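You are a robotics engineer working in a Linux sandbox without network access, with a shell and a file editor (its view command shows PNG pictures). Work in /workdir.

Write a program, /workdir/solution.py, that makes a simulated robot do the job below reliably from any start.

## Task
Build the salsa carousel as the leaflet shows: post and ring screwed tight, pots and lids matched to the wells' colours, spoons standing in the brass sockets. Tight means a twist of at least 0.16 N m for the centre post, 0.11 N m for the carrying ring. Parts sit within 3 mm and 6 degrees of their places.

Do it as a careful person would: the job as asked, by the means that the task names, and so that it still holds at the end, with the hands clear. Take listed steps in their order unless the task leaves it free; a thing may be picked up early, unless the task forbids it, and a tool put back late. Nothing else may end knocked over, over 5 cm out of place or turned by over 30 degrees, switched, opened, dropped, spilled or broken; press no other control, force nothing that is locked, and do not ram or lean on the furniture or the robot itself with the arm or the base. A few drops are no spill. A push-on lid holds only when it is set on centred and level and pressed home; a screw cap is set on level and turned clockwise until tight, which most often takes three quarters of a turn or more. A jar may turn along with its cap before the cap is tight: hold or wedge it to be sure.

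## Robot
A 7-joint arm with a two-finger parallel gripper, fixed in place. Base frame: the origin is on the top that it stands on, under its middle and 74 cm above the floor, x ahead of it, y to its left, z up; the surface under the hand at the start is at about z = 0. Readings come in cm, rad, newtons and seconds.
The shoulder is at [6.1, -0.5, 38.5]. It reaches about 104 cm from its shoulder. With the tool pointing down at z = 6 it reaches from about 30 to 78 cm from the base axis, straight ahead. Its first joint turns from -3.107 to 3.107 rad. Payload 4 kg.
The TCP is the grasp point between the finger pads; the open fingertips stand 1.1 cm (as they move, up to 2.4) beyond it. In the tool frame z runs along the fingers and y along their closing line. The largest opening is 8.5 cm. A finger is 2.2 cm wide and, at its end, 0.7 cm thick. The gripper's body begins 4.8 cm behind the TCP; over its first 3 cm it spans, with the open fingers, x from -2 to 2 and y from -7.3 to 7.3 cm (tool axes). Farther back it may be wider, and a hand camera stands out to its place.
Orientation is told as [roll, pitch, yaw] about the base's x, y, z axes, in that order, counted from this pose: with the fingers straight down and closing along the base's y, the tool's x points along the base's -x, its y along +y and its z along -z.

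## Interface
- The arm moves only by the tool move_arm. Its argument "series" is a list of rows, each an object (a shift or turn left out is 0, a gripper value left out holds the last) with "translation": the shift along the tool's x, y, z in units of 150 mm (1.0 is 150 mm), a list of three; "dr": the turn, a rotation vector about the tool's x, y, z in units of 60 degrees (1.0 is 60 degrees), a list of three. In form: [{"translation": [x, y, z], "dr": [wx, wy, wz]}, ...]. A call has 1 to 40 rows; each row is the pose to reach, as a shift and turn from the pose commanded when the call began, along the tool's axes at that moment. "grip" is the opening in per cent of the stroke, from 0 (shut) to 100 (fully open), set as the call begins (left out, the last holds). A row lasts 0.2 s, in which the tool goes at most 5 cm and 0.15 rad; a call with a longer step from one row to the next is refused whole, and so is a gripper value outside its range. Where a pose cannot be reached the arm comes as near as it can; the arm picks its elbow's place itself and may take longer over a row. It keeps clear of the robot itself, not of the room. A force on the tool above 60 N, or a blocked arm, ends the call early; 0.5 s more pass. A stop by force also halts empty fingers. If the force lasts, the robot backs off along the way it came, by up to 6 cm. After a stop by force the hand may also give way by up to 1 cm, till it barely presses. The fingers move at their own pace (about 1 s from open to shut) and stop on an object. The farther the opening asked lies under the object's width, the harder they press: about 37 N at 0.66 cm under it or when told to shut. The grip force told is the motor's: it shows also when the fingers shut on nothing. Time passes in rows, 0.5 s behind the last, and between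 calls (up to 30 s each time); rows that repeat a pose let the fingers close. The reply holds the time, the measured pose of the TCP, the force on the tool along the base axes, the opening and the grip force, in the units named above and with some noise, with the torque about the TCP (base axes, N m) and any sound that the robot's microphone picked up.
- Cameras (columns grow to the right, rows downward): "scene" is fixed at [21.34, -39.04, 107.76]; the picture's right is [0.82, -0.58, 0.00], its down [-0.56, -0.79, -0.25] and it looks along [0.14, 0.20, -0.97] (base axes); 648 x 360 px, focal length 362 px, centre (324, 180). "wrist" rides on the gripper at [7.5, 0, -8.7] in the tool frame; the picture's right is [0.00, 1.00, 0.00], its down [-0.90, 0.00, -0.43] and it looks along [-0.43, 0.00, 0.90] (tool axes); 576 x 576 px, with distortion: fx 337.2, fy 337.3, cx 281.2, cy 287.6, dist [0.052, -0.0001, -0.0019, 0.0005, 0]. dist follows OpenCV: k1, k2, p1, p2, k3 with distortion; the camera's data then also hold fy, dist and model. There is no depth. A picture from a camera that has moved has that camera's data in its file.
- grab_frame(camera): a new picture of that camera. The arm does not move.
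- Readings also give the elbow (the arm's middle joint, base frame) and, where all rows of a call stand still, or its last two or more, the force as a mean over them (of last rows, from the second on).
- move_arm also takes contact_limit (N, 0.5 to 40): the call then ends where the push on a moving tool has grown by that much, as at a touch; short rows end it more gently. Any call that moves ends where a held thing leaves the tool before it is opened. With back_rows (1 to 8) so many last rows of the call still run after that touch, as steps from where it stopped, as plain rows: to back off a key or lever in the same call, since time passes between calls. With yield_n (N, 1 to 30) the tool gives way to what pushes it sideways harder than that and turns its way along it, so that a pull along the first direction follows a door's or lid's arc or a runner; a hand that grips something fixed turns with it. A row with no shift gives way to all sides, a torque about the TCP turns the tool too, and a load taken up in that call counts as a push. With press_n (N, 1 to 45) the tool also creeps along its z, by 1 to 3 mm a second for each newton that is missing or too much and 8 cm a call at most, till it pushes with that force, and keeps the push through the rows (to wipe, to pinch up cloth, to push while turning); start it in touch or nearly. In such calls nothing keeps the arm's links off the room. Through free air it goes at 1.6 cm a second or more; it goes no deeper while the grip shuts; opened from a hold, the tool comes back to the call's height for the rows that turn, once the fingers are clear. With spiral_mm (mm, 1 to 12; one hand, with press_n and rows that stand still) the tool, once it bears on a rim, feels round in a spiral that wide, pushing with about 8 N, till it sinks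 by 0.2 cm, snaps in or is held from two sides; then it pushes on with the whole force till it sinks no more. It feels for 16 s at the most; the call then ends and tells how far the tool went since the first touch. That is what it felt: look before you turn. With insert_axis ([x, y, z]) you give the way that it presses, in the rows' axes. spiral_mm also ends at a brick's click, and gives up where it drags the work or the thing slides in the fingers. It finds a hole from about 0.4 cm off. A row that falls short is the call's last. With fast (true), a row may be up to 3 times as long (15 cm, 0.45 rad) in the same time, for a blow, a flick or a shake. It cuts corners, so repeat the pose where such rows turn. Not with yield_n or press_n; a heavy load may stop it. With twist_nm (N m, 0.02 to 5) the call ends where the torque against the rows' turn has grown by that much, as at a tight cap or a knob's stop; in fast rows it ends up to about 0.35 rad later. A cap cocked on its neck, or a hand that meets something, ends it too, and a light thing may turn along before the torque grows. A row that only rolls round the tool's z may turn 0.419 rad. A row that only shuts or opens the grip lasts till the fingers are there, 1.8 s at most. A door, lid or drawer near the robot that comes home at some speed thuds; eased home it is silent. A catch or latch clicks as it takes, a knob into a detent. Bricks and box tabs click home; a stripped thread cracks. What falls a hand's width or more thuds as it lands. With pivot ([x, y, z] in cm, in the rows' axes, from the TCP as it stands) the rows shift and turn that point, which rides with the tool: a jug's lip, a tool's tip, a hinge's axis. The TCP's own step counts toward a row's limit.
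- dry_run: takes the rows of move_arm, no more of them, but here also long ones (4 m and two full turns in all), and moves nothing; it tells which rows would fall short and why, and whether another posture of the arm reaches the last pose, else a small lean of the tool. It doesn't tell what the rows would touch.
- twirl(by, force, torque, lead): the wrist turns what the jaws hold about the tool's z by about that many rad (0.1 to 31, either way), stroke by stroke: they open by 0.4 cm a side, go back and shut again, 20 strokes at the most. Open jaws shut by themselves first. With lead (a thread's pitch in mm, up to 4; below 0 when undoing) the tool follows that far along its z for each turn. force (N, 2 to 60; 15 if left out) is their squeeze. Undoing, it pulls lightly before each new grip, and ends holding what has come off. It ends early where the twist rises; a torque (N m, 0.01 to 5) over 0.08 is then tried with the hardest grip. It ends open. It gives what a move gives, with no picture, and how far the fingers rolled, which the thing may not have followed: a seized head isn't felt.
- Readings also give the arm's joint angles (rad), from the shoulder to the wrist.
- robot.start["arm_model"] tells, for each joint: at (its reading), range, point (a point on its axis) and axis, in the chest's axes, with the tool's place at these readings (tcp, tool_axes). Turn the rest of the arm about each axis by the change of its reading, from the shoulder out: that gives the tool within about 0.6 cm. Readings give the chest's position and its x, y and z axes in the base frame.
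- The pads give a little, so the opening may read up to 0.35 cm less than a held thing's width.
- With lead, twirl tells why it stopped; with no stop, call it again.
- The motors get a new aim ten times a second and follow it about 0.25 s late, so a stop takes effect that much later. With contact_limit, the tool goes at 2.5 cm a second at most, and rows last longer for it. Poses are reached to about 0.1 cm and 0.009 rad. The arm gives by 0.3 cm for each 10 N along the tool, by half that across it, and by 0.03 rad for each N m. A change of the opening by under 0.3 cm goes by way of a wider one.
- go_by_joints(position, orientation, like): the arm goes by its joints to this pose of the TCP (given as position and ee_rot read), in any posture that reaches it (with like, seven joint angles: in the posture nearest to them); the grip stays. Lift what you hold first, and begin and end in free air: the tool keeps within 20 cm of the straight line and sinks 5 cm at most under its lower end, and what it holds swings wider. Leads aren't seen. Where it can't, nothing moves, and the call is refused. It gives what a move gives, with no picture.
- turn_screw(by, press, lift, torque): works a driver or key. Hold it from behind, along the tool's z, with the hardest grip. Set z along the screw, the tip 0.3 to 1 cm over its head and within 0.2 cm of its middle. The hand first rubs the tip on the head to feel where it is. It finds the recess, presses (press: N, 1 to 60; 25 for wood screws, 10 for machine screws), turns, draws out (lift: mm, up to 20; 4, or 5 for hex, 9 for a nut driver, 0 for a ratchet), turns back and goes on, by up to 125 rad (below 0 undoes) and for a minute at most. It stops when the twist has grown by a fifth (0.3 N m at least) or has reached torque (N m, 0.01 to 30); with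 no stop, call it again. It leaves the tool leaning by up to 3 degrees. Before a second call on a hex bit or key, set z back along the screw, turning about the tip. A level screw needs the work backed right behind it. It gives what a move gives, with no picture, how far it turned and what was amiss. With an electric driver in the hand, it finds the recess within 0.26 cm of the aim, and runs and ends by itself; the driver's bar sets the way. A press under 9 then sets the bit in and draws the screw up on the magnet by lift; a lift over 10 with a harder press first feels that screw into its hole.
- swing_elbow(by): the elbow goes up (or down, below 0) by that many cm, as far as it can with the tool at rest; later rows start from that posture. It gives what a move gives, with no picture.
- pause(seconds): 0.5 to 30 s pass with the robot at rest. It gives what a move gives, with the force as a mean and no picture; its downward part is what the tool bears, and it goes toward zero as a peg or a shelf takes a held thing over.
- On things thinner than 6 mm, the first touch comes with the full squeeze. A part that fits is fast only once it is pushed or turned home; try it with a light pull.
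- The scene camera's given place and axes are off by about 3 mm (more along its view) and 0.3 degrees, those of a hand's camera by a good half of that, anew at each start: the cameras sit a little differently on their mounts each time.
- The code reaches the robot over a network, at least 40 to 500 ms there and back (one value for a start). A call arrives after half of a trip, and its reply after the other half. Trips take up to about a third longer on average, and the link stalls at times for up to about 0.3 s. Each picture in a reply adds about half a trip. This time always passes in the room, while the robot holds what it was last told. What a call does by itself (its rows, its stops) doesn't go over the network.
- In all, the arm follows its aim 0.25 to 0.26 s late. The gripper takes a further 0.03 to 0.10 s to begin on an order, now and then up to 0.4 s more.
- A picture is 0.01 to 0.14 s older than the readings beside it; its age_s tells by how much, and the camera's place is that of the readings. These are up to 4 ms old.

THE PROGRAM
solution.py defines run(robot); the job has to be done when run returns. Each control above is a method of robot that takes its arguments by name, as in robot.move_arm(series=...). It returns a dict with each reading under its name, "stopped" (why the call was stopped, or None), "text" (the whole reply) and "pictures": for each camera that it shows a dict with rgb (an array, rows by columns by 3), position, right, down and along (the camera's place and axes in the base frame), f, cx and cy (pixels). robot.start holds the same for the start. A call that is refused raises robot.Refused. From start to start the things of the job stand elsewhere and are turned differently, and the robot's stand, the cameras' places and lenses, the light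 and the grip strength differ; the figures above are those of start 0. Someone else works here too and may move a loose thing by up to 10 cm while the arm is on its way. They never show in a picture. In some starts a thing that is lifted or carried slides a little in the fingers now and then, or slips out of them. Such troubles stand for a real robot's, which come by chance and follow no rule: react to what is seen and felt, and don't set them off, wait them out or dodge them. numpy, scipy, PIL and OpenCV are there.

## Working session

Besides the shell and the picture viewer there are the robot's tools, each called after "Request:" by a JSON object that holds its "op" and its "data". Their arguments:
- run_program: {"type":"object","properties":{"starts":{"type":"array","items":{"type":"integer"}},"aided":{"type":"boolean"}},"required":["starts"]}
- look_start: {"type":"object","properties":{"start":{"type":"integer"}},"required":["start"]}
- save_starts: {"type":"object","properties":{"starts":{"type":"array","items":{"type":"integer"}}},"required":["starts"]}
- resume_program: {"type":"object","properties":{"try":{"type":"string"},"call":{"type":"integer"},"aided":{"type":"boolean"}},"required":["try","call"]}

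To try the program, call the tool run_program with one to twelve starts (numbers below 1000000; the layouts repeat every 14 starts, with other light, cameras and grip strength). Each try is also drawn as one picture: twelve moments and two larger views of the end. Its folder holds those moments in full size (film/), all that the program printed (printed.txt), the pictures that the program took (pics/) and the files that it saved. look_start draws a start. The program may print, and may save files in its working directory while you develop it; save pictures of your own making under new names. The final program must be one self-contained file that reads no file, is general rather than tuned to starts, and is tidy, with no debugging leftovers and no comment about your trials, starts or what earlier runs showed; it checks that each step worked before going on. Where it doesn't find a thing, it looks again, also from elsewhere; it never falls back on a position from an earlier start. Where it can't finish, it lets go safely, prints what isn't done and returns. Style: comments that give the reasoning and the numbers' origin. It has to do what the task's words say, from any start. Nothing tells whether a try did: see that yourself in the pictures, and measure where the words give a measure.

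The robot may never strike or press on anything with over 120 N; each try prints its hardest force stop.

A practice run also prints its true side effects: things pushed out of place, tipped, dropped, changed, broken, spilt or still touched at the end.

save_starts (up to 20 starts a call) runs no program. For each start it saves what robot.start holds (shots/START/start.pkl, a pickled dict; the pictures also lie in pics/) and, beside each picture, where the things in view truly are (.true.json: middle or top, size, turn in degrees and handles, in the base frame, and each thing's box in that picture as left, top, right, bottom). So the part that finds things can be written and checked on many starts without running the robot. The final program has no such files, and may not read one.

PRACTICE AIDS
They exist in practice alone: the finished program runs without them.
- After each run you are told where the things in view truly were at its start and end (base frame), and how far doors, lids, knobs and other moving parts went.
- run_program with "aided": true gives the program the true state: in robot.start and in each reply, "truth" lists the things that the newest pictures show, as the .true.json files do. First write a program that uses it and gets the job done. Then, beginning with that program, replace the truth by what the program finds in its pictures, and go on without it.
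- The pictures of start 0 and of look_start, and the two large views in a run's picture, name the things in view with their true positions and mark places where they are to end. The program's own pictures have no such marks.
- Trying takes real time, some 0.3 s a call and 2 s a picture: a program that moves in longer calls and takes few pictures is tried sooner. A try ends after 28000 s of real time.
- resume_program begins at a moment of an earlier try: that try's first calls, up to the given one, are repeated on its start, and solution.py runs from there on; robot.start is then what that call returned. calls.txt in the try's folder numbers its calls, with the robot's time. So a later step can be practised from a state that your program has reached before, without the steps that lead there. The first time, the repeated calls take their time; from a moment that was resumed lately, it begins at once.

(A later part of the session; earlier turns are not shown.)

```bash
cd /workdir; cat src/j_world.py
```

```text
# ---------------------------------------------------------------- keeping track of the things

def grid(centre, span, step):
    """Places on the table round centre, as far as the arm can work there."""
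    ticks = np.arange(-span, span + 0.1, step)
    places = np.stack(np.meshgrid(centre[0] + ticks, centre[1] + ticks, [0.0]), -1).reshape(-1, 3)
    out = np.linalg.norm(places - BASE_AXIS, axis=1)
    return places[(out > 18) & (out < 85) & (np.linalg.norm(places - flat(centre), axis=1) < span)]


class World:
    """Where everything is, as last seen, and how to move the hand among it."""

    def __init__(self, robot):
        self.arm = Arm(robot)
        scene = camera_of(robot.start['pictures']['scene'])
        self.ahead = bearing(scene.p - scene.R[:, 2] * scene.p[2] / scene.R[2, 2])  # where the scene camera aims
        self.tint = (0, 0)  # the table's, in this light
        self.bench = None   # an outline within which there surely is table
        self.leaflet, self.foot, self.block = make_leaflet(), make_foot(), make_block()
        self.bearing, self.turntable, self.post, self.ring = make_bearing(), make_turntable(), make_post(), make_ring()
        self.pots = [make_pot(colour) for colour in COLOURS]
        self.lids = [make_lid(colour) for colour in COLOURS]
        self.spoons = [make_spoon(k + 1) for k in range(3)]
        self.small = [*self.pots, *self.lids, self.bearing, self.ring, self.post]
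        # From large to small: what is found rules out its own patch of the table for the rest.
        self.laid_out = [self.foot, self.turntable, self.block, *self.small]
        self.kit = self.laid_out + self.spoons

    # Moving

    def room(self, *without):
        parts = [part for part in [self.leaflet] + self.kit if part.pose and part not in (*without, self.arm.load)]
        return Room(np.vstack([PLATE.skin()] + [part.pose(part.skin) for part in parts]))

    def hand(self, width=None):
        return hand_skin(round(min(self.arm.width if width is None else width, STROKE), 1))

    def overhang(self, point):
        """How far the point is outside the bench; below 0, how far inside."""
        return -cv2.pointPolygonTest(self.bench, (float(point[0]), float(point[1])), True)

    def raised(self, room, path):
        """The path, raised where it comes near something. A held part is kept low, so that it can't fall far."""
        hand, load, heights = self.hand(), self.arm.load, []
        gone = lengths([Pose(flat(pose.p), pose.R) for pose in path], 1, 1 / 8)
        for pose, way in zip(path, gone):
            gap = 1.0 if min(way, gone[-1] - way) < 4 else 2.0  # the arm is slow and exact near the ends
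            points = pose(hand)
            # A held part may slide 3 cm. An empty hand passes over the 12 cm spoons, wherever they have been put.
            rise = room.rise(pose(load.offset(load.skin[::3])), gap) + 3 if load else 12.5 - points[:, 2].min()
            heights.append(pose.p[2] + max(rise, room.rise(points, gap) + 1.5, 0))
        # Up 2 cm early and down 2 cm late, on ramps.
        heights = np.max(heights - np.maximum(np.abs(np.subtract.outer(gone, gone)) - 2, 0), 1)
        return [Pose(flat(pose.p) + z * UP, pose.R) for pose, z in zip(path, heights)]

    def route(self, goal):
        """The way to goal; with a load, the one that keeps it lowest and over the table."""
        room, arc = self.room(), self.arm.arc(goal)
        if not self.arm.load:
            return self.raised(room, arc)
        side, options = np.cross(UP, unit(flat(goal.p - arc[0].p))), []
        for bulge, late in [(0, 1)] + list(itertools.product((6, -6, 12, -12, 18, -18), (1, 2))):
            swerve = bulge * np.sin(PI * np.linspace(0, 1, len(arc)) ** late)
            path = self.raised(room, [pose + out * side for pose, out in zip(arc, swerve)])
            heights = [pose.p[2] for pose in path]
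            strain = max(0, *(-ease(pose) for pose in path[2:-2:2]))
            risk = max(0, *(self.overhang(pose.p) - 3 for pose in path))
            options.append((-max(heights) - np.mean(heights) - 0.15 * abs(bulge) - 30 * strain - 2 * risk, path))
        return best(options)[1]

    def go(self, goal):
        """Takes the hand to goal: straight up, over or round what is in the way, and straight down."""
        arm = self.arm
        if np.linalg.norm(flat(goal.p - arm.aim.p)) > 0.4 or arm.aim.angle(goal) > 0.08:
            if not arm.load:
                arm.untangle()
            path = self.route(goal)
            arm.rise_to(path[0].p[2])
            if not arm.load:
                arm.raise_elbow()
            arm.follow(path)
        if arm.aim.distance(goal) > 0.3 or arm.aim.angle(goal) > 0.02:
            arm.follow([goal])

    def viewpoint(self, point, height, twist):
        """A pose from which the camera sees point, with the wrist as near that twist as may be."""
        room, options = self.room(), []
        # What lies behind the mast is seen from beside it.
        point = BASE_AXIS + rot_z(min(LAST_BEARING - 0.1 - bearing(point), 0)) @ (point - BASE_AXIS)
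        height += self.arm.load.offset.p[2] if self.arm.load else 0
        for turn, pitch, higher in itertools.product(np.arange(0.8, 5.5, 0.2), (0, 0.2, 0.4), (0, 6, 12)):
            # The camera looks 0.44 rad toward the fingers; the point is put a little to their free side.
            axes = hand_axes(bearing(point) + turn, pitch)
            sight = axes @ np.array([-np.sin(0.3), 0, np.cos(0.3)])
            eye = point + sight * (height + higher + 8.7 - point[2]) / sight[2]
            pose = Pose(eye - axes @ self.arm.camera.p, axes)
            if ease(pose) > 0.5 and room.rise(pose(self.hand())) < -1.5:
                options.append((-abs(turn - twist) - pitch - 0.2 * higher, pose))
        return best(options)[1] if options else self.lookout(bearing(point))

    def lookout(self, angle):
        """From here, leaning by 0.35 rad, the camera looks nearly straight down and sees the arm's whole reach."""
        return Pose(BASE_AXIS + 42 * level(angle) + 34 * UP, hand_axes(angle + PI, 0.35))

    # Seeing

    def look(self, pose=None):
        if pose:
            self.go(pose)
        view = self.arm.look()
        view.paints = paint_map(view, self.tint)
        return view

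    def look_round(self, point, height=24):
        twists = (1.0, 2.4, 3.9, 5.3) if self.arm.joints[6] < 0 else (5.3, 3.9, 2.4, 1.0)
        return [self.look(self.viewpoint(point, height, twist)) for twist in twists]

    def others(self, part):
        return [(other.bodies, other.pose) for other in self.kit if other.pose and other is not part]

    def fit_resting(self, views, part, pose):
        """Fits a part that may have slid or turned a little on what it rests on."""
        turn = min(0.8 / part.size, 0.3) if part.alike != ROUND or pose.tilt > 0.1 else 0
        return fit(views, part.bodies, pose, (0.6, 0.6, 0, 0, 0, turn), Pose(pose(part.middle)), self.others(part))

    def fit_level(self, views, part, pose, free):
        """Fits a part as resting at pose, unless its free fit is clearly better. Views tell height and tilt poorly.

        Seen from all round, a part that does sit high or tilted fits some 0.2 worse. Brass mirrors false edges.
        """
        resting = self.fit_resting(views, part, pose)
        return resting if resting.support > free.support - (0.25 if part in (self.bearing, self.ring) else 0.1) else free

    def mounted(self):
        return self.turntable.base is self.foot

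    def shift_to(self, part, pose):
        """Notes a new pose. The foot is out of sight under the mounted turntable, so it goes by that."""
        if part is self.turntable and self.mounted():
            self.foot.put(upright(*pose.p[:2]))
        part.put(pose, part.base)

    def confirm(self, part, views):
        """Measures a part anew, or what it is seated on. What isn't where it was counts as lost."""
        if part.rides_on(self.foot) or part is self.foot:
            measured = [self.turntable if self.mounted() else self.foot]
        else:
            measured = [part.base or part]
        for thing in measured + [part] * (part in self.spoons and part.base is not None):
            found = self.fit_resting(views, thing, thing.pose)
            if found.count < 12:
                continue
            # A spoon's hollow may face any way, and the turntable spins freely.
            if thing in self.spoons and not thing.fallen or thing is self.turntable and found.support < 0.75:
                found = fit_any_turn(views, thing, thing.pose, self.others(thing))
            if found.support < 0.45:
                (self.foot if thing is self.turntable and self.mounted() else thing).lose()
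                raise Trouble('the %s is not where it was' % thing.name)
            self.shift_to(thing, found.pose)

    # Finding

    def free_places(self, part):
        """A grid of the places where the part could stand: not in another, nor behind the leaflet."""
        places = grid(BASE_AXIS, 85, 0.25 if part.radius < 2.2 else 0.5 if part.radius < 12 else 0.7)
        for other in [self.leaflet] + self.laid_out:
            if other.pose:
                local = other.pose.inv()(places)[:, :2]
                if other in (self.leaflet, self.block):
                    inside = np.all((local > other.skin.min(0)[:2] - 0.5) & (local < other.skin.max(0)[:2] + 0.5), 1)
                else:
                    inside = np.linalg.norm(local, axis=1) < other.radius
                places = places[~inside]
        return places

    def find(self, part, views):
        """Searches the views, by its colours, for a part that stands on the table."""
        options = []
        for score, pose in candidates(views, part, self.free_places(part)):
            found = Fit(pose, 1, 0)
            for _ in range(0 if part is self.leaflet else 2):  # colours may place it farther off than one fit reaches
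                found = self.fit_resting(views, part, found.pose)
            if found.support > 0.5 and score > (0.85 if part is self.leaflet else 0.5):
                options.append((score * found.support, found.pose))
        if options:
            part.put(best(options)[1])
        return bool(options)

    def calibrate(self, views, parts):
        for part, pose in zip(parts, calibrate(views, [(part.bodies, part.pose) for part in parts])):
            part.put(pose)

    def mark_bench(self, parts):
        """The leaflet stands square to the table, which runs on from the parts to past the robot's 7 cm foot."""
        points = np.vstack([part.pose(part.skin) for part in parts])
        inward = self.leaflet.pose.R[:, 1]
        front = points - np.outer(points @ inward + 7, inward)
        self.bench = cv2.convexHull(np.float32(np.vstack([points, front])[:, :2]))

    def survey(self):
        """Finds the kit, sweeping outward from where the scene camera aims, and calibrates the wrist camera on it."""
        self.arm.rise_to(36)  # over the leaflet, the tallest thing here
        self.arm.grip(STROKE)
        first = [self.ahead + turn for turn in (-0.3, 0.1, 0.5, 0.9)]
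        first = first if bearing(self.arm.aim.p) < self.ahead + 0.3 else first[::-1]
        further = [self.ahead + turn for turn in (1.3, 1.7, -0.7, -1.1, -1.5, -1.9)]
        views, close = [self.look(self.lookout(angle)) for angle in first], []
        self.tint = table_tint(views)
        for view in views:
            view.paints = paint_map(view, self.tint)
        for angle in [angle for angle in further if abs(angle) < LAST_BEARING] + first:
            if all([part.pose or self.find(part, views) for part in (self.leaflet, self.foot)]):
                if not close:
                    # Seen from all round and from near and far, the foot tells how the camera really sits.
                    close = [self.look(self.viewpoint(self.foot.pose.p + 2 * UP, height, twist))
                             for height, twist in ((26, 0.9), (15, PI), (22, 5.3))]
                    self.calibrate(views + close, [self.foot])
                if all([part.pose or self.find(part, views + close) for part in self.laid_out]):
                    break
            views.append(self.look(self.lookout(angle)))
        if not close:
            raise Trouble('the leaflet or the foot is not to be seen')
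        found = [part for part in self.laid_out if part.pose]
        self.calibrate(views + close, found)
        self.mark_bench(found)
        for spoon, hole in zip(self.spoons, HOLES):
            spoon.base, spoon.offset = self.block, upright(*hole[:2], 0.6, PI / 2)

    def search(self, part, views, centre, span, guesses, floor):
        """How well the views show the part, standing or lying, anywhere round centre; and its pose there."""
        room, known, places = self.room(), self.others(part), grid(centre, span, 0.35 if span < 20 else 0.5)
        picks = rummage(views, part, known, lambda axes: room.resting(part, places, axes) + floor * UP)
        fits = [fit_freely(views, part, pose, known) for pose in picks + guesses]
        fits = [found for found in fits if found.count > 30 and overlap(part, found.pose, known) < 0.25]
        if not fits:
            return 0.0, None

        def worth(found):
            # With shade and glare, a part need not show its colour all over.
            return found.support * min(coat_share(views, part, found.pose, known) / 0.4, 1)

        found = max(fits, key=worth)
        if part.alike != ROUND:
            found = fit_freely(views, part, fit_any_turn(views, part, found.pose, known).pose, known)
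        score, pose, axis = worth(found), found.pose, found.pose.R[:, 2]
        middle = pose(part.middle)
        rests = [upright(*middle[:2], floor)] + [guess for guess in guesses if guess.tilt < 0.001]
        rests = [upright(*middle[:2], rest.p[2], pose.yaw) for rest in rests
                 if pose.tilt < 0.25 and np.linalg.norm(rest(part.middle) - middle) < 0.6]
        if part in self.spoons and abs(axis[2]) < 0.07 and middle[2] < 0.9:  # its handle lies flat on the table
            rests = [Pose(flat(pose.p) + 0.5 * UP, rot(np.cross(axis, unit(flat(axis)))) @ pose.R)]
        return score, self.fit_level(views, part, rests[0], found).pose if rests else pose

    def leads(self, part, last, guesses, floor):
        """Where to look closely for a part: where it was last, then at what wider and wider views suggest."""
        if last:
            yield last
            yield self.search(part, self.look_round(flat(last.p), 38), last.p, 30, guesses, floor)[1]
        angles = np.linspace(self.ahead - 1.1, min(self.ahead + 1.3, LAST_BEARING), 8)
        views = [self.look(self.lookout(angle)) for angle in angles]
        yield self.search(part, views, BASE_AXIS, 85, guesses, floor)[1]

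    def locate(self, part, guesses):
        """Finds a part that has been moved or has fallen. The foot is found by the turntable once that covers it."""
        sought = self.turntable if part is self.foot and self.mounted() else part
        floor = sought.offset.p[2] if sought is not part else 0.0
        options = [(0.6, None)]  # wood grain and other things' edges can bear out about that much of any shape
        for lead in filter(None, self.leads(sought, part.last, guesses, floor)):
            options.append(self.search(sought, self.look_round(flat(lead.p)), lead.p, 14, guesses + [lead], floor))
            if options[-1][0] > 0.68:
                break
        pose = best(options)[1]
        if not pose:
            raise Missing('the %s is not to be seen' % part.name)
        if part is self.block and part.last and pose.angle(part.last) > PI / 2:
            pose = pose * spin(PI)  # its ends look alike, but its holes aren't all still full
        self.shift_to(sought, pose)
```

```bash
cd /workdir; cat dev/sub.py dev/lg.sh dev/stats.py; grep -n PRINT runs/031_start81/log.txt runs/031_start82/log.txt
```

```text
def sub(f,a,b):
    f='/workdir/src/'+f; s=open(f).read(); assert s.count(a)==1,(f,a,s.count(a)); open(f,'w').write(s.replace(a,b))
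#!/bin/bash
# lg.sh run pattern nth before after : raw log round the nth match
f=/workdir/runs/$1/log.txt; n=$(grep -n -E "$2" $f | sed -n ${3}p | cut -d: -f1); sed -n $((n-$4)),$((n+$5))p $f | cut -c1-${6:-210}
import sys,re,glob,numpy as np,collections
runs=[r for a in sys.argv[1:] for r in sorted(glob.glob(f'/workdir/runs/{a}*'))]
sup=collections.defaultdict(list); mis=collections.defaultdict(list); held=collections.defaultdict(list); conf=collections.defaultdict(list)
for r in runs:
    L=open(r+'/log.txt').read().split('\n'); out=[]; tq=[]; sec=''
    for i,l in enumerate(L):
        if l and l[0]!=' ' and not l.startswith('PRINT'): sec=l
        if l.startswith('PRINT') and 'calls' not in l and 'is built' not in l: out.append(f'{i+1}:{l[6:]}')
        if l.startswith('TIGHTEN'):
            T=[]
            for m in L[i+1:]:
                if not m.startswith('  c'): break
                T.append(float(re.search(r' T (\S+)',m).group(1)))
            tq.append('%.2f(%d)'%(np.mean(T[-4:]),len(T)//4))
        m=re.match(r'  seated (.*?) (True|False) .*?(\S+)/(\d+) (?:\(\d+ fits\) )?misfit (\S+)',l)
        if m:
            k=re.sub(r'yellow |red |green | \d','',m[1]); sup[k].append(float(m[3])); mis[k].append(float(m[5]))
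            if m[2]=='False': out.append(f'{i+1}:unseated {m[1]} {m[3]} {m[5]}')
        m=re.match(r'  measure_held (.*?) (True|False) (\S+)/(\d+)',l)
        if m:
            held[re.sub(r'yellow |red |green | \d','',m[1])].append(float(m[3]))
            if m[2]=='True': out.append(f'{i+1}:slid {m[1]}')
        m=re.match(r'  confirm (.*?)  (\S+)/(\d+)',l)
        if m: conf[re.sub(r'yellow |red |green | \d','',m[1])].append(float(m[2]))
        if 'BIG' in l: out.append(f'{i+1}:BIG')
        if 'spiral_mm' in l: out.append(f'{i+1}:spiral {sec}')
        if 'go_by' in l or 'out of reach' in l: out.append(f'{i+1}:reach')
    print(r.split('/')[-1],tq,' | '.join(out))
for k in sup: print('%-14s seated sup min %.2f p10 %.2f  misfit max %.2f p90 %.2f | held min %.2f p10 %.2f | conf min %.2f p10 %.2f'%(k,min(sup[k]),np.percentile(sup[k],10),max(mis[k]),np.percentile(mis[k],90),min(held[k]),np.percentile(held[k],10),min(conf[k]),np.percentile(conf[k],10)))
runs/031_start81/log.txt:1:PRINT plan 11 T
runs/031_start81/log.txt:191:PRINT green pot: the fingers met something
runs/031_start81/log.txt:668:PRINT calls 493 pics 77 real 1595 cpu 274
runs/031_start82/log.txt:1:PRINT plan 12 T
runs/031_start82/log.txt:58:PRINT bearing ring: it slipped out of the fingers
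runs/031_start82/log.txt:97:PRINT bearing ring: it slipped out of the fingers
runs/031_start82/log.txt:237:PRINT red pot: it slipped out of the fingers
runs/031_start82/log.txt:305:PRINT green pot: it slipped out of the fingers
runs/031_start82/log.txt:709:PRINT calls 504 pics 75 real 1265 cpu 92
```

```bash
cd /workdir; sed -n 170,235p runs/031_start81/log.txt | cut -c1-220
```

```text
  measure_held red pot False 0.68/190 0.69/188 0.37/299 (62 fits)  [23.2,26.83,7.25] err [0.01,0.01,0.08] tilt 0.5/0 hand [0.03,-0.0,4.47][-0.005,0.0,-1.0] 
  confirm turntable  0.89/344  [29.25,25.13,2.8] err [0.05,-0.07,0.03] yaw 0.1 tilt 0.0/0  
  c 114 move_ 2 {'contact_limit': 5} [23.23,26.71,9.26] [-0.0,-0.01,-0.28] F [-0.2,0.1,-1.5] T -0.01 w 5.92 j [-0.2,0.6,0.2,1.2] t 241.8  
  c 115 move_ 1  [23.23,26.7,9.27] [-0.0,-0.01,-0.28] F [-0.8,0.0,-1.1] T -0.01 w 5.92 j [-0.2,0.6,0.2,1.2] t 242.8  
  c 116 move_ 1  [23.34,26.84,9.24] [-0.0,-0.01,-0.28] F [0.6,-0.5,-1.0] T 0.01 w 5.92 j [-0.2,0.6,0.2,1.2] t 243.8  
  c 117 move_ 5 {'contact_limit': 5} [23.27,26.86,8.16] [-0.0,-0.01,-0.28] F [0.0,1.3,1.7] T 0.0 w 5.92 j [-0.1,0.6,0.2,1.2] t 245.5 STOP row 5: the force on the tool changed by as much as was asked; the commanded pose n
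LET_GO red pot
  c 118 move_ 1 {'grip': 81.4} [23.27,26.88,8.13] [-0.0,-0.01,-0.28] F [-0.0,-0.0,0.4] T 0.02 w 6.91 j [-0.1,0.6,0.2,1.2] t 246.7  
  c 119 move_ 3  [23.41,26.89,14.13] [0.0,-0.01,-0.28] F [0.4,0.4,-0.1] T -0.03 w 6.91 j [-0.4,0.5,0.4,1.3] t 248.1  
VERIFY red pot
  c 120 look
  confirm turntable  0.86/527  [29.25,25.1,2.8] err [0.05,-0.1,0.03] yaw -0.0 tilt 0.0/0  
  seated red pot True 0.80/258 misfit 0.38 off [0.03,0.01,0.11] [23.29,26.81,3.6] err [-0.01,-0.09,0.03] tilt 0.0/0  
TAKE green pot
  c 121 move_ 1 {'grip': 90.6} [23.4,26.9,14.09] [-0.0,-0.01,-0.28] F [-0.2,0.2,-0.3] T 0.01 w 7.71 j [-0.4,0.5,0.4,1.3] t 250.2  
  c 122 move_ 24  [63.72,17.09,13.8] [-0.0,-0.0,-2.88] F [0.1,0.1,0.0] T 0.01 w 7.71 j [0.2,-0.2,1.0,0.1] t 255.9  
  c 123 move_ 1  [63.74,17.0,11.57] [-0.0,-0.0,-2.88] F [0.4,0.1,-0.1] T 0.0 w 7.71 j [0.2,-0.2,0.9,0.1] t 256.9  
  c 124 look
  confirm green pot  0.78/255  [63.64,17.04,0.0] err [0.04,-0.06,0.03] tilt 0.0/0  
  c 125 move_ 2  [63.62,17.03,8.08] [-0.0,-0.0,-2.88] F [0.6,0.1,-1.5] T -0.01 w 7.71 j [0.2,-0.2,0.9,0.1] t 258.7  
  c 126 move_ 2 {'contact_limit': 4} [63.67,17.08,6.6] [0.0,-0.0,-2.88] F [0.1,0.5,1.1] T 0.01 w 7.71 j [0.2,-0.2,0.8,0.1] t 260.7 STOP row 2: the force on the tool changed by as much as was asked; the commanded pose now
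PRINT green pot: the fingers met something
RECOVER 
  c 127 move_ 1 {'grip': 100.0} [63.68,17.05,6.59] [-0.0,-0.0,-2.88] F [0.1,0.2,0.1] T 0.01 w 8.51 j [0.2,-0.2,0.8,0.1] t 261.9  
  c 128 move_ 3  [63.68,16.98,12.65] [-0.0,0.0,-2.88] F [-0.5,-0.5,0.4] T -0.01 w 8.51 j [0.2,-0.2,0.9,0.1] t 263.4  
LOCATE green pot
  c 129 move_ 1  [63.64,16.97,13.63] [-0.0,-0.0,-2.88] F [-0.1,-0.1,0.8] T 0.0 w 8.51 j [0.2,-0.2,1.0,0.1] t 264.6  
  c 130 move_ 21  [61.53,18.54,23.92] [0.0,-0.0,-0.6] F [0.7,-0.3,-1.1] T -0.02 w 8.51 j [-0.4,0.3,1.2,2.0] t 269.6  
  c 131 look
  c 132 move_ 13  [64.68,19.45,23.84] [0.0,-0.0,-2.0] F [-0.7,0.3,-0.2] T 0.0 w 8.51 j [-0.0,0.0,1.2,0.8] t 273.9  
  c 133 look
  c 134 move_ 15  [66.04,15.93,23.92] [-0.0,0.0,2.69] F [0.3,0.1,0.9] T -0.01 w 8.51 j [0.3,-0.3,1.3,-0.6] t 278.3  
  c 135 look
  c 136 move_ 13  [62.92,14.48,23.85] [0.0,0.0,1.29] F [-0.3,-0.8,0.6] T -0.01 w 8.51 j [0.6,-0.5,1.2,-1.8] t 282.5  
  c 137 look
  search green pot  0.65/915 0.92/51 0.62/932 (29 fits) worth 0.68 at [61.86,10.43,2.63] tilt 0    
  c 138 move_ 5  [62.91,14.63,35.61] [-0.0,0.0,1.29] F [-0.8,0.1,0.3] T -0.01 w 8.51 j [0.7,-0.5,1.5,-1.8] t 299.6  
  c 139 move_ 2  [61.82,10.51,37.85] [-0.0,-0.0,1.29] F [0.4,0.3,-0.9] T 0.0 w 8.51 j [0.7,-0.4,1.5,-1.8] t 300.9  
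  c 140 look
  c 141 move_ 11  [69.08,12.68,37.89] [0.0,0.0,2.49] F [0.8,0.2,-0.1] T -0.01 w 8.51 j [0.4,-0.3,1.7,-0.7] t 304.6  
  c 142 look
  c 143 move_ 17  [63.32,16.25,36.72] [0.0,0.2,-2.0] F [0.1,0.4,-0.4] T 0.0 w 8.51 j [0.0,-0.2,1.3,1.0] t 309.6  
  c 144 look
  c 145 move_ 1  [63.26,16.28,36.85] [0.0,0.2,-2.0] F [0.3,0.8,-0.1] T 0.02 w 8.51 j [0.0,-0.2,1.3,1.0] t 311.2  
  c 146 move_ 13  [57.81,20.92,37.93] [0.0,0.0,-0.6] F [0.1,0.1,0.3] T 0.0 w 8.51 j [-0.2,0.1,1.5,2.1] t 314.7  
  c 147 look
  search green pot  0.59/610 0.90/268 0.67/675 (28 fits) worth 0.66 at [61.84,10.38,2.63] tilt 0    
  c 148 move_ 4  [59.57,12.13,30.8] [-0.0,0.0,-0.7] F [-0.1,0.0,-0.1] T 0.0 w 8.51 j [-0.2,0.1,1.2,2.1] t 336.9  
  c 149 move_ 3  [59.82,12.13,23.9] [0.0,-0.0,-0.7] F [-0.4,0.0,0.4] T -0.01 w 8.51 j [-0.2,0.1,1.1,2.1] t 339.1  
  c 150 look
  c 151 move_ 13  [63.18,12.65,23.87] [-0.0,0.0,-2.1] F [-0.2,0.1,-0.1] T -0.01 w 8.51 j [0.2,-0.1,1.1,0.9] t 343.2  
  c 152 look
  c 153 move_ 15  [64.1,9.01,23.85] [-0.0,0.0,2.59] F [0.6,0.6,-0.4] T -0.01 w 8.51 j [0.5,-0.4,1.2,-0.4] t 347.6  
  c 154 look
  c 155 move_ 13  [60.95,7.97,23.85] [-0.0,0.0,1.18] F [-0.5,0.0,-0.1] T -0.01 w 8.51 j [0.9,-0.7,1.2,-1.6] t 351.7  
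  c 156 look
  search green pot  0.65/945 0.93/21 0.64/946 (29 fits) worth 0.65 at [61.86,10.42,2.63] tilt 0    
  c 157 move_ 1  [60.87,7.97,24.25] [-0.0,0.0,1.19] F [0.2,0.4,0.1] T -0.02 w 8.51 j [0.9,-0.7,1.2,-1.6] t 366.6  
  c 158 swing 0 {'by': 4.4} [60.89,7.96,24.25] [-0.0,0.0,1.19] F [-0.8,0.0,-0.4] T 0.01 w 8.51 j [0.3,-0.2,1.1,-1.9] t 368.8  
  c 159 move_ 13  [41.26,-23.02,34.1] [0.0,0.35,2.56] F [0.1,-0.8,0.9] T 0.01 w 8.51 j [0.1,-0.0,0.6,0.0] t 372.2  
  c 160 look
  c 161 move_ 5  [46.6,-10.22,33.93] [0.0,0.35,2.89] F [0.9,1.1,0.4] T 0.04 w 8.51 j [-0.0,0.0,0.6,-0.0] t 374.6  
  c 162 look
  c 163 move_ 5  [48.01,3.26,33.97] [0.0,0.35,-3.07] F [-0.4,-0.5,0.4] T 0.02 w 8.51 j [-0.2,0.0,0.6,-0.0] t 377.2  
  c 164 look
  c 165 move_ 5  [44.86,16.28,34.04] [0.0,0.35,-2.74] F [0.7,-0.5,0.6] T 0.01 w 8.51 j [-0.3,0.1,0.6,-0.1] t 379.7  
```

```bash
cd /workdir; sed -n 236,275p runs/031_start81/log.txt | cut -c1-200 | grep -v '  c '; cat src/g_detect.py; ls -la runs/031_start81
```

```text
  search green pot  0.71/800 0.76/594 0.68/794 (28 fits) worth 0.71 at [61.91,10.41,2.63] tilt 0    
  search green pot  0.66/944 0.87/25 0.65/942 (29 fits) worth 0.67 at [61.86,10.42,2.63] tilt 0    
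  locate green pot    [61.86,10.43,0.0] err [-0.04,-0.07,0.03] tilt 0.0/0  
  confirm turntable  0.94/599  [29.25,25.16,2.8] err [0.05,-0.04,0.03] yaw 0.0 tilt 0.0/0  
TAKE green pot
  confirm green pot  0.78/255  [61.88,10.47,0.0] err [-0.02,-0.03,0.03] tilt 0.0/0  
  confirm green pot  0.70/282  [61.86,10.46,0.0] err [-0.04,-0.04,0.03] tilt 0.0/0  
LIFT green pot

# ---------------------------------------------------------------- finding things by their colours

def tints(view):
    """Red and blue against green, and brightness, all as logarithms."""
    log = np.log(view.soft + 4)
    return log[..., 0] - log[..., 1], log[..., 2] - log[..., 1], log[..., 1]


def table_tint(views):
    """The table's commonest tint: the reference that takes out the light's colour cast."""
    maps = [np.dstack(tints(view)[:2]) for view in views]
    # The leaflet may fill a view, but within 48 cm of the robot most of what there is to see is table.
    near = rings(*[(r, 0) for r in range(28, 48)], count=300)
    rough = np.median(np.vstack([sample(tint, view.project(near[view.shows(near)]))
                                 for tint, view in zip(maps, views)]), 0)
    rest = np.vstack([tint[view.free > 0] for tint, view in zip(maps, views)]) - rough
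    counts = cv2.GaussianBlur(np.histogram2d(*rest.T, 21, [(-0.105, 0.105)] * 2)[0], (0, 0), 1.5)
    return rough + 0.01 * (np.array(np.unravel_index(counts.argmax(), counts.shape)) - 10)


def paint_map(view, table):
    """For each pixel the paints that it may be. The bounds lie midway between the kit's colours and the table's."""
    u, v, light = tints(view)
    u, v = u - table[0], v - table[1]
    bare = (np.abs(u) < 0.05) & (np.abs(v) < 0.07) & (view.free > 0)
    light = light - (np.percentile(light[bare], 60) if bare.sum() > 500 else np.log(160))
    grey = (u < -0.05) & (u > -0.28) & (v > 0.13)
    paints = (WOOD * ((np.abs(u) < 0.09) & (v > -0.24) & (v < 0.12) & (light > -0.55))
              + DARK * (grey & (light < -0.45)) + WHITE * (grey & (light > -0.55))
              + BROWN * ((u > 0) & (u < 0.28) & (v > -0.2) & (v < 0.22) & (light < -0.38))
              + RED * ((u > 0.22) & (v > -0.05) & (light > -1.3)) + GREEN * (u < -0.25)
              + YELLOW * ((v < -0.26) & (u > -0.1) & (u < 0.27) & (light > -0.8))
              + CLAY * ((u > 0.25) & (v < 0.08) & (light < -0.75)))
    return np.uint16((paints + OPEN) * (view.free > 0))


def paints_at(view, places, points):
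    return view.paints.take(view.pixels(places, points))


def likeness(views, probes, places, axes):
    """How well the colours suit a part at each of the places: the geometric mean of its probes' shares of hits."""
    result = np.ones(len(places))
    for paint, points in probes:
        alive = np.flatnonzero(result > 0)
        hits, seen = np.zeros(len(alive)), np.zeros(len(alive))
        for view in views:
            paints = paints_at(view, places[alive], points @ axes.T)
            seen += (paints > 0).sum(1)
            hits += ((paints > 0) & ((paints & abs(paint) > 0) == (paint > 0))).sum(1)
        # One view can be fooled by what lies behind, so hits count fully only if a second one has some too.
        share = hits / np.maximum(seen, min(1.5, 0.8 * len(views)) * len(points))
        result[alive] *= np.where(share > 0.12, share, 0)
    return result ** (1 / len(probes))


def candidates(views, part, places, most=6):
    """The best upright poses of a part at the places, by colour alone."""
    paint, points = part.probes[0]
    middle = points[np.argsort(np.hypot(points[:, 0], points[:, 1]))[:3]] * (0.5, 0.5, 1)
    places = places[np.any([paints_at(view, places, middle) & paint for view in views], (0, 2))]
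    count = 1 if part.alike == ROUND else int(2 * PI * max(part.radius, 3) / part.alike / 0.9)
    turns = [rot_z(k * 2 * PI / part.alike / count) for k in range(count)]
    scores = np.array([likeness(views, part.probes, places, axes) for axes in turns])
    found, best = [], scores.max(0)
    while len(found) < most and best.size and best.max() > max([0.4] + [0.7 * score for score, _ in found]):
        k = best.argmax()
        found.append((best[k], Pose(places[k], turns[scores[:, k].argmax()])))
        best[np.linalg.norm(places - places[k], axis=1) < max(2, part.radius)] = 0
    return found


# ---------------------------------------------------------------- finding a thing however it lies

WAYS = 8  # directions of edges that are told apart


def edge_maps(view, known):
    """For each direction, how clear an edge runs near each pixel. The known (bodies, pose) things' are left out."""
    dx, dy = (cv2.Sobel(view.soft, -1, *order, scale=1 / 8) / (view.soft.mean(2, keepdims=True) + 30)
              for order in ((1, 0), (0, 1)))
    xx, xy, yy = (dx * dx).mean(2), (dx * dy).mean(2), (dy * dy).mean(2)
    clear = view.free / (xx + yy + (2.5 * Trace.FAINT) ** 2)
    for k, (bodies, pose) in enumerate(known):
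        for u, v in np.int32(Trace(view, bodies, pose, known[:k] + known[k + 1:], 0).uv + 0.5):
            cv2.circle(clear, (int(u), int(v)), 2, 0, -1)
    maps = []
    for angle in np.arange(WAYS) * 2 * PI / WAYS:
        along = np.clip(((yy - xx) * np.cos(angle) - 2 * xy * np.sin(angle)) * clear, 0, None) ** 2
        maps.append(cv2.GaussianBlur(cv2.dilate(np.float32(along), np.ones((5, 5), np.uint8)), (0, 0), 1.5))
    return np.array(maps)


def thinned(points, count):
    return points[np.linspace(0, len(points) - 1, min(count, len(points))).astype(int)]


def paint_share(views, part, middles, axes):
    """How much of the part would show its own paints, with its middle at each of the places."""
    points = 0.8 * (thinned(part.skin, 14) - part.middle) @ axes.T
    paints = np.array([paints_at(view, middles, points) for view in views])
    return np.sum(paints & part.paints > 0, (0, 2)) / np.maximum(np.sum(paints > 0, (0, 2)), 20)


def coat_share(views, part, pose, others):
    """How much of what the views would show of the part's coat has its colour. All pots are clay inside."""
    paints, coat, hits = part.coat[0], pose(thinned(part.coat[1], 200)), [0]
    for view in views:
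        seen = coat[view.shows(coat) & ~hidden(coat, view.camera.p, [(part.bodies, pose)] + others)]
        hits.extend(paints_at(view, seen, np.zeros((1, 3)))[:, 0] & paints > 0)
    return np.mean(hits)


def outline_share(views, maps, part, middles, axes):
    """How much of the part's outline the pictures would show, with its middle at each of the places."""
    total, seen, whole, centre = 0, 0, 0, middles.mean(0)
    for view, edge_map in zip(views, maps):
        eye = (view.camera.p - centre) @ axes + part.middle
        points, ways = (thinned(array, 70) for array in edges_of(part.bodies, eye))
        keep = ~hidden(points, eye, [(part.bodies, Pose())])
        points, ways = (points[keep] - part.middle) @ axes.T, ways[keep] @ axes.T
        runs = view.project(centre + points + 0.1 * ways) - view.project(centre + points)
        way = np.rint(heading(runs.T) * WAYS / PI).astype(int) % WAYS
        pixels = view.pixels(middles, points)
        total = total + edge_map.take(pixels + np.int32(way * view.free.size)).sum(1)
        seen, whole = seen + view.free.take(pixels).sum(1), whole + len(points)
    return total / np.maximum(seen, 0.6 * whole)


def rummage(views, part, known, resting):
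    """Tries the part at every attitude and at every place that resting(axes) gives for its middle."""
    maps, rough = [edge_maps(view, known) for view in views], []
    for axes in part.attitudes():
        middles = resting(axes)
        share = paint_share(views, part, middles, axes)
        middles, share = middles[share > 0.35], np.minimum(share[share > 0.35], 0.7)
        if len(middles):
            score = outline_share(views, maps, part, middles, axes) * share
            rough += [(score[k], Pose(middles[k], axes) * Pose(-part.middle)) for k in np.argsort(-score)[:4]]
    picks = []
    for _, pose in sorted(rough, key=lambda option: -option[0])[:400]:
        apart = [np.linalg.norm(pose(part.skin[::40]) - other(part.skin[::40]), axis=1).mean() for other in picks]
        if min(apart, default=9) > 1.0 and len(picks) < 20:
            picks.append(pose)
    return picks


def overlap(part, pose, things):
    """How much of the part's core would lie inside the (bodies, pose) things."""
    core = pose(part.middle + 0.8 * (thinned(part.skin, 60) - part.middle))
    return np.mean(np.any([body.holds(place.inv()(core)) for bodies, place in things for body in bodies], 0))


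def fit_freely(views, part, pose, others):
    """Fits a part that may have shifted or tilted any way by a few mm."""
    tilt = 0.5 / part.size
    turn = 0 if part.alike == ROUND else min(0.8 / part.radius, 0.3)
    return fit(views, part.bodies, pose, (0.4, 0.4, 0.5, tilt, tilt, turn), pose * Pose(part.middle), others)


def fit_any_turn(views, part, pose, others):
    """Fits a part that may have turned about its own axis. Colours tell apart what looks alike in outline."""
    count, options = max(8, int(2 * PI * part.radius / 1.7)), []
    for k in range(count // part.alike):
        turned = pose * spin(k * 2 * PI / count)
        found = fit(views, part.bodies, turned, (0.4, 0.4, 0, 0, 0, PI / count), turned, others)
        hits = [np.mean(paints_at(view, found.pose.p[None], points @ found.pose.R.T) & paint > 0)
                for view in views for paint, points in part.probes if paint > 0]
        options.append((found.support + sum(hits) / max(len(hits), 1) + 0.04 * (k == 0), found))  # in doubt, as it was
    return best(options)[1]
total 31180
drwxr-xr-x   2 agent agent     4096 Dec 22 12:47 .
drwxr-xr-x 109 agent agent     4096 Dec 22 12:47 ..
-rw-r--r--   1 agent agent    11418 Jan  1  1970 calls.txt
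-rw-r--r--   1 agent agent  1359384 Jan  1  1970 film.png
-rw-r--r--   1 agent agent    69852 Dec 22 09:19 log.txt
-rw-r--r--   1 agent agent       83 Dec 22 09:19 printed.txt
-rw-r--r--   1 agent agent   104100 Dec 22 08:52 solution.py
-rw-r--r--   1 agent agent 30360265 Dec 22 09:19 views.pkl
```

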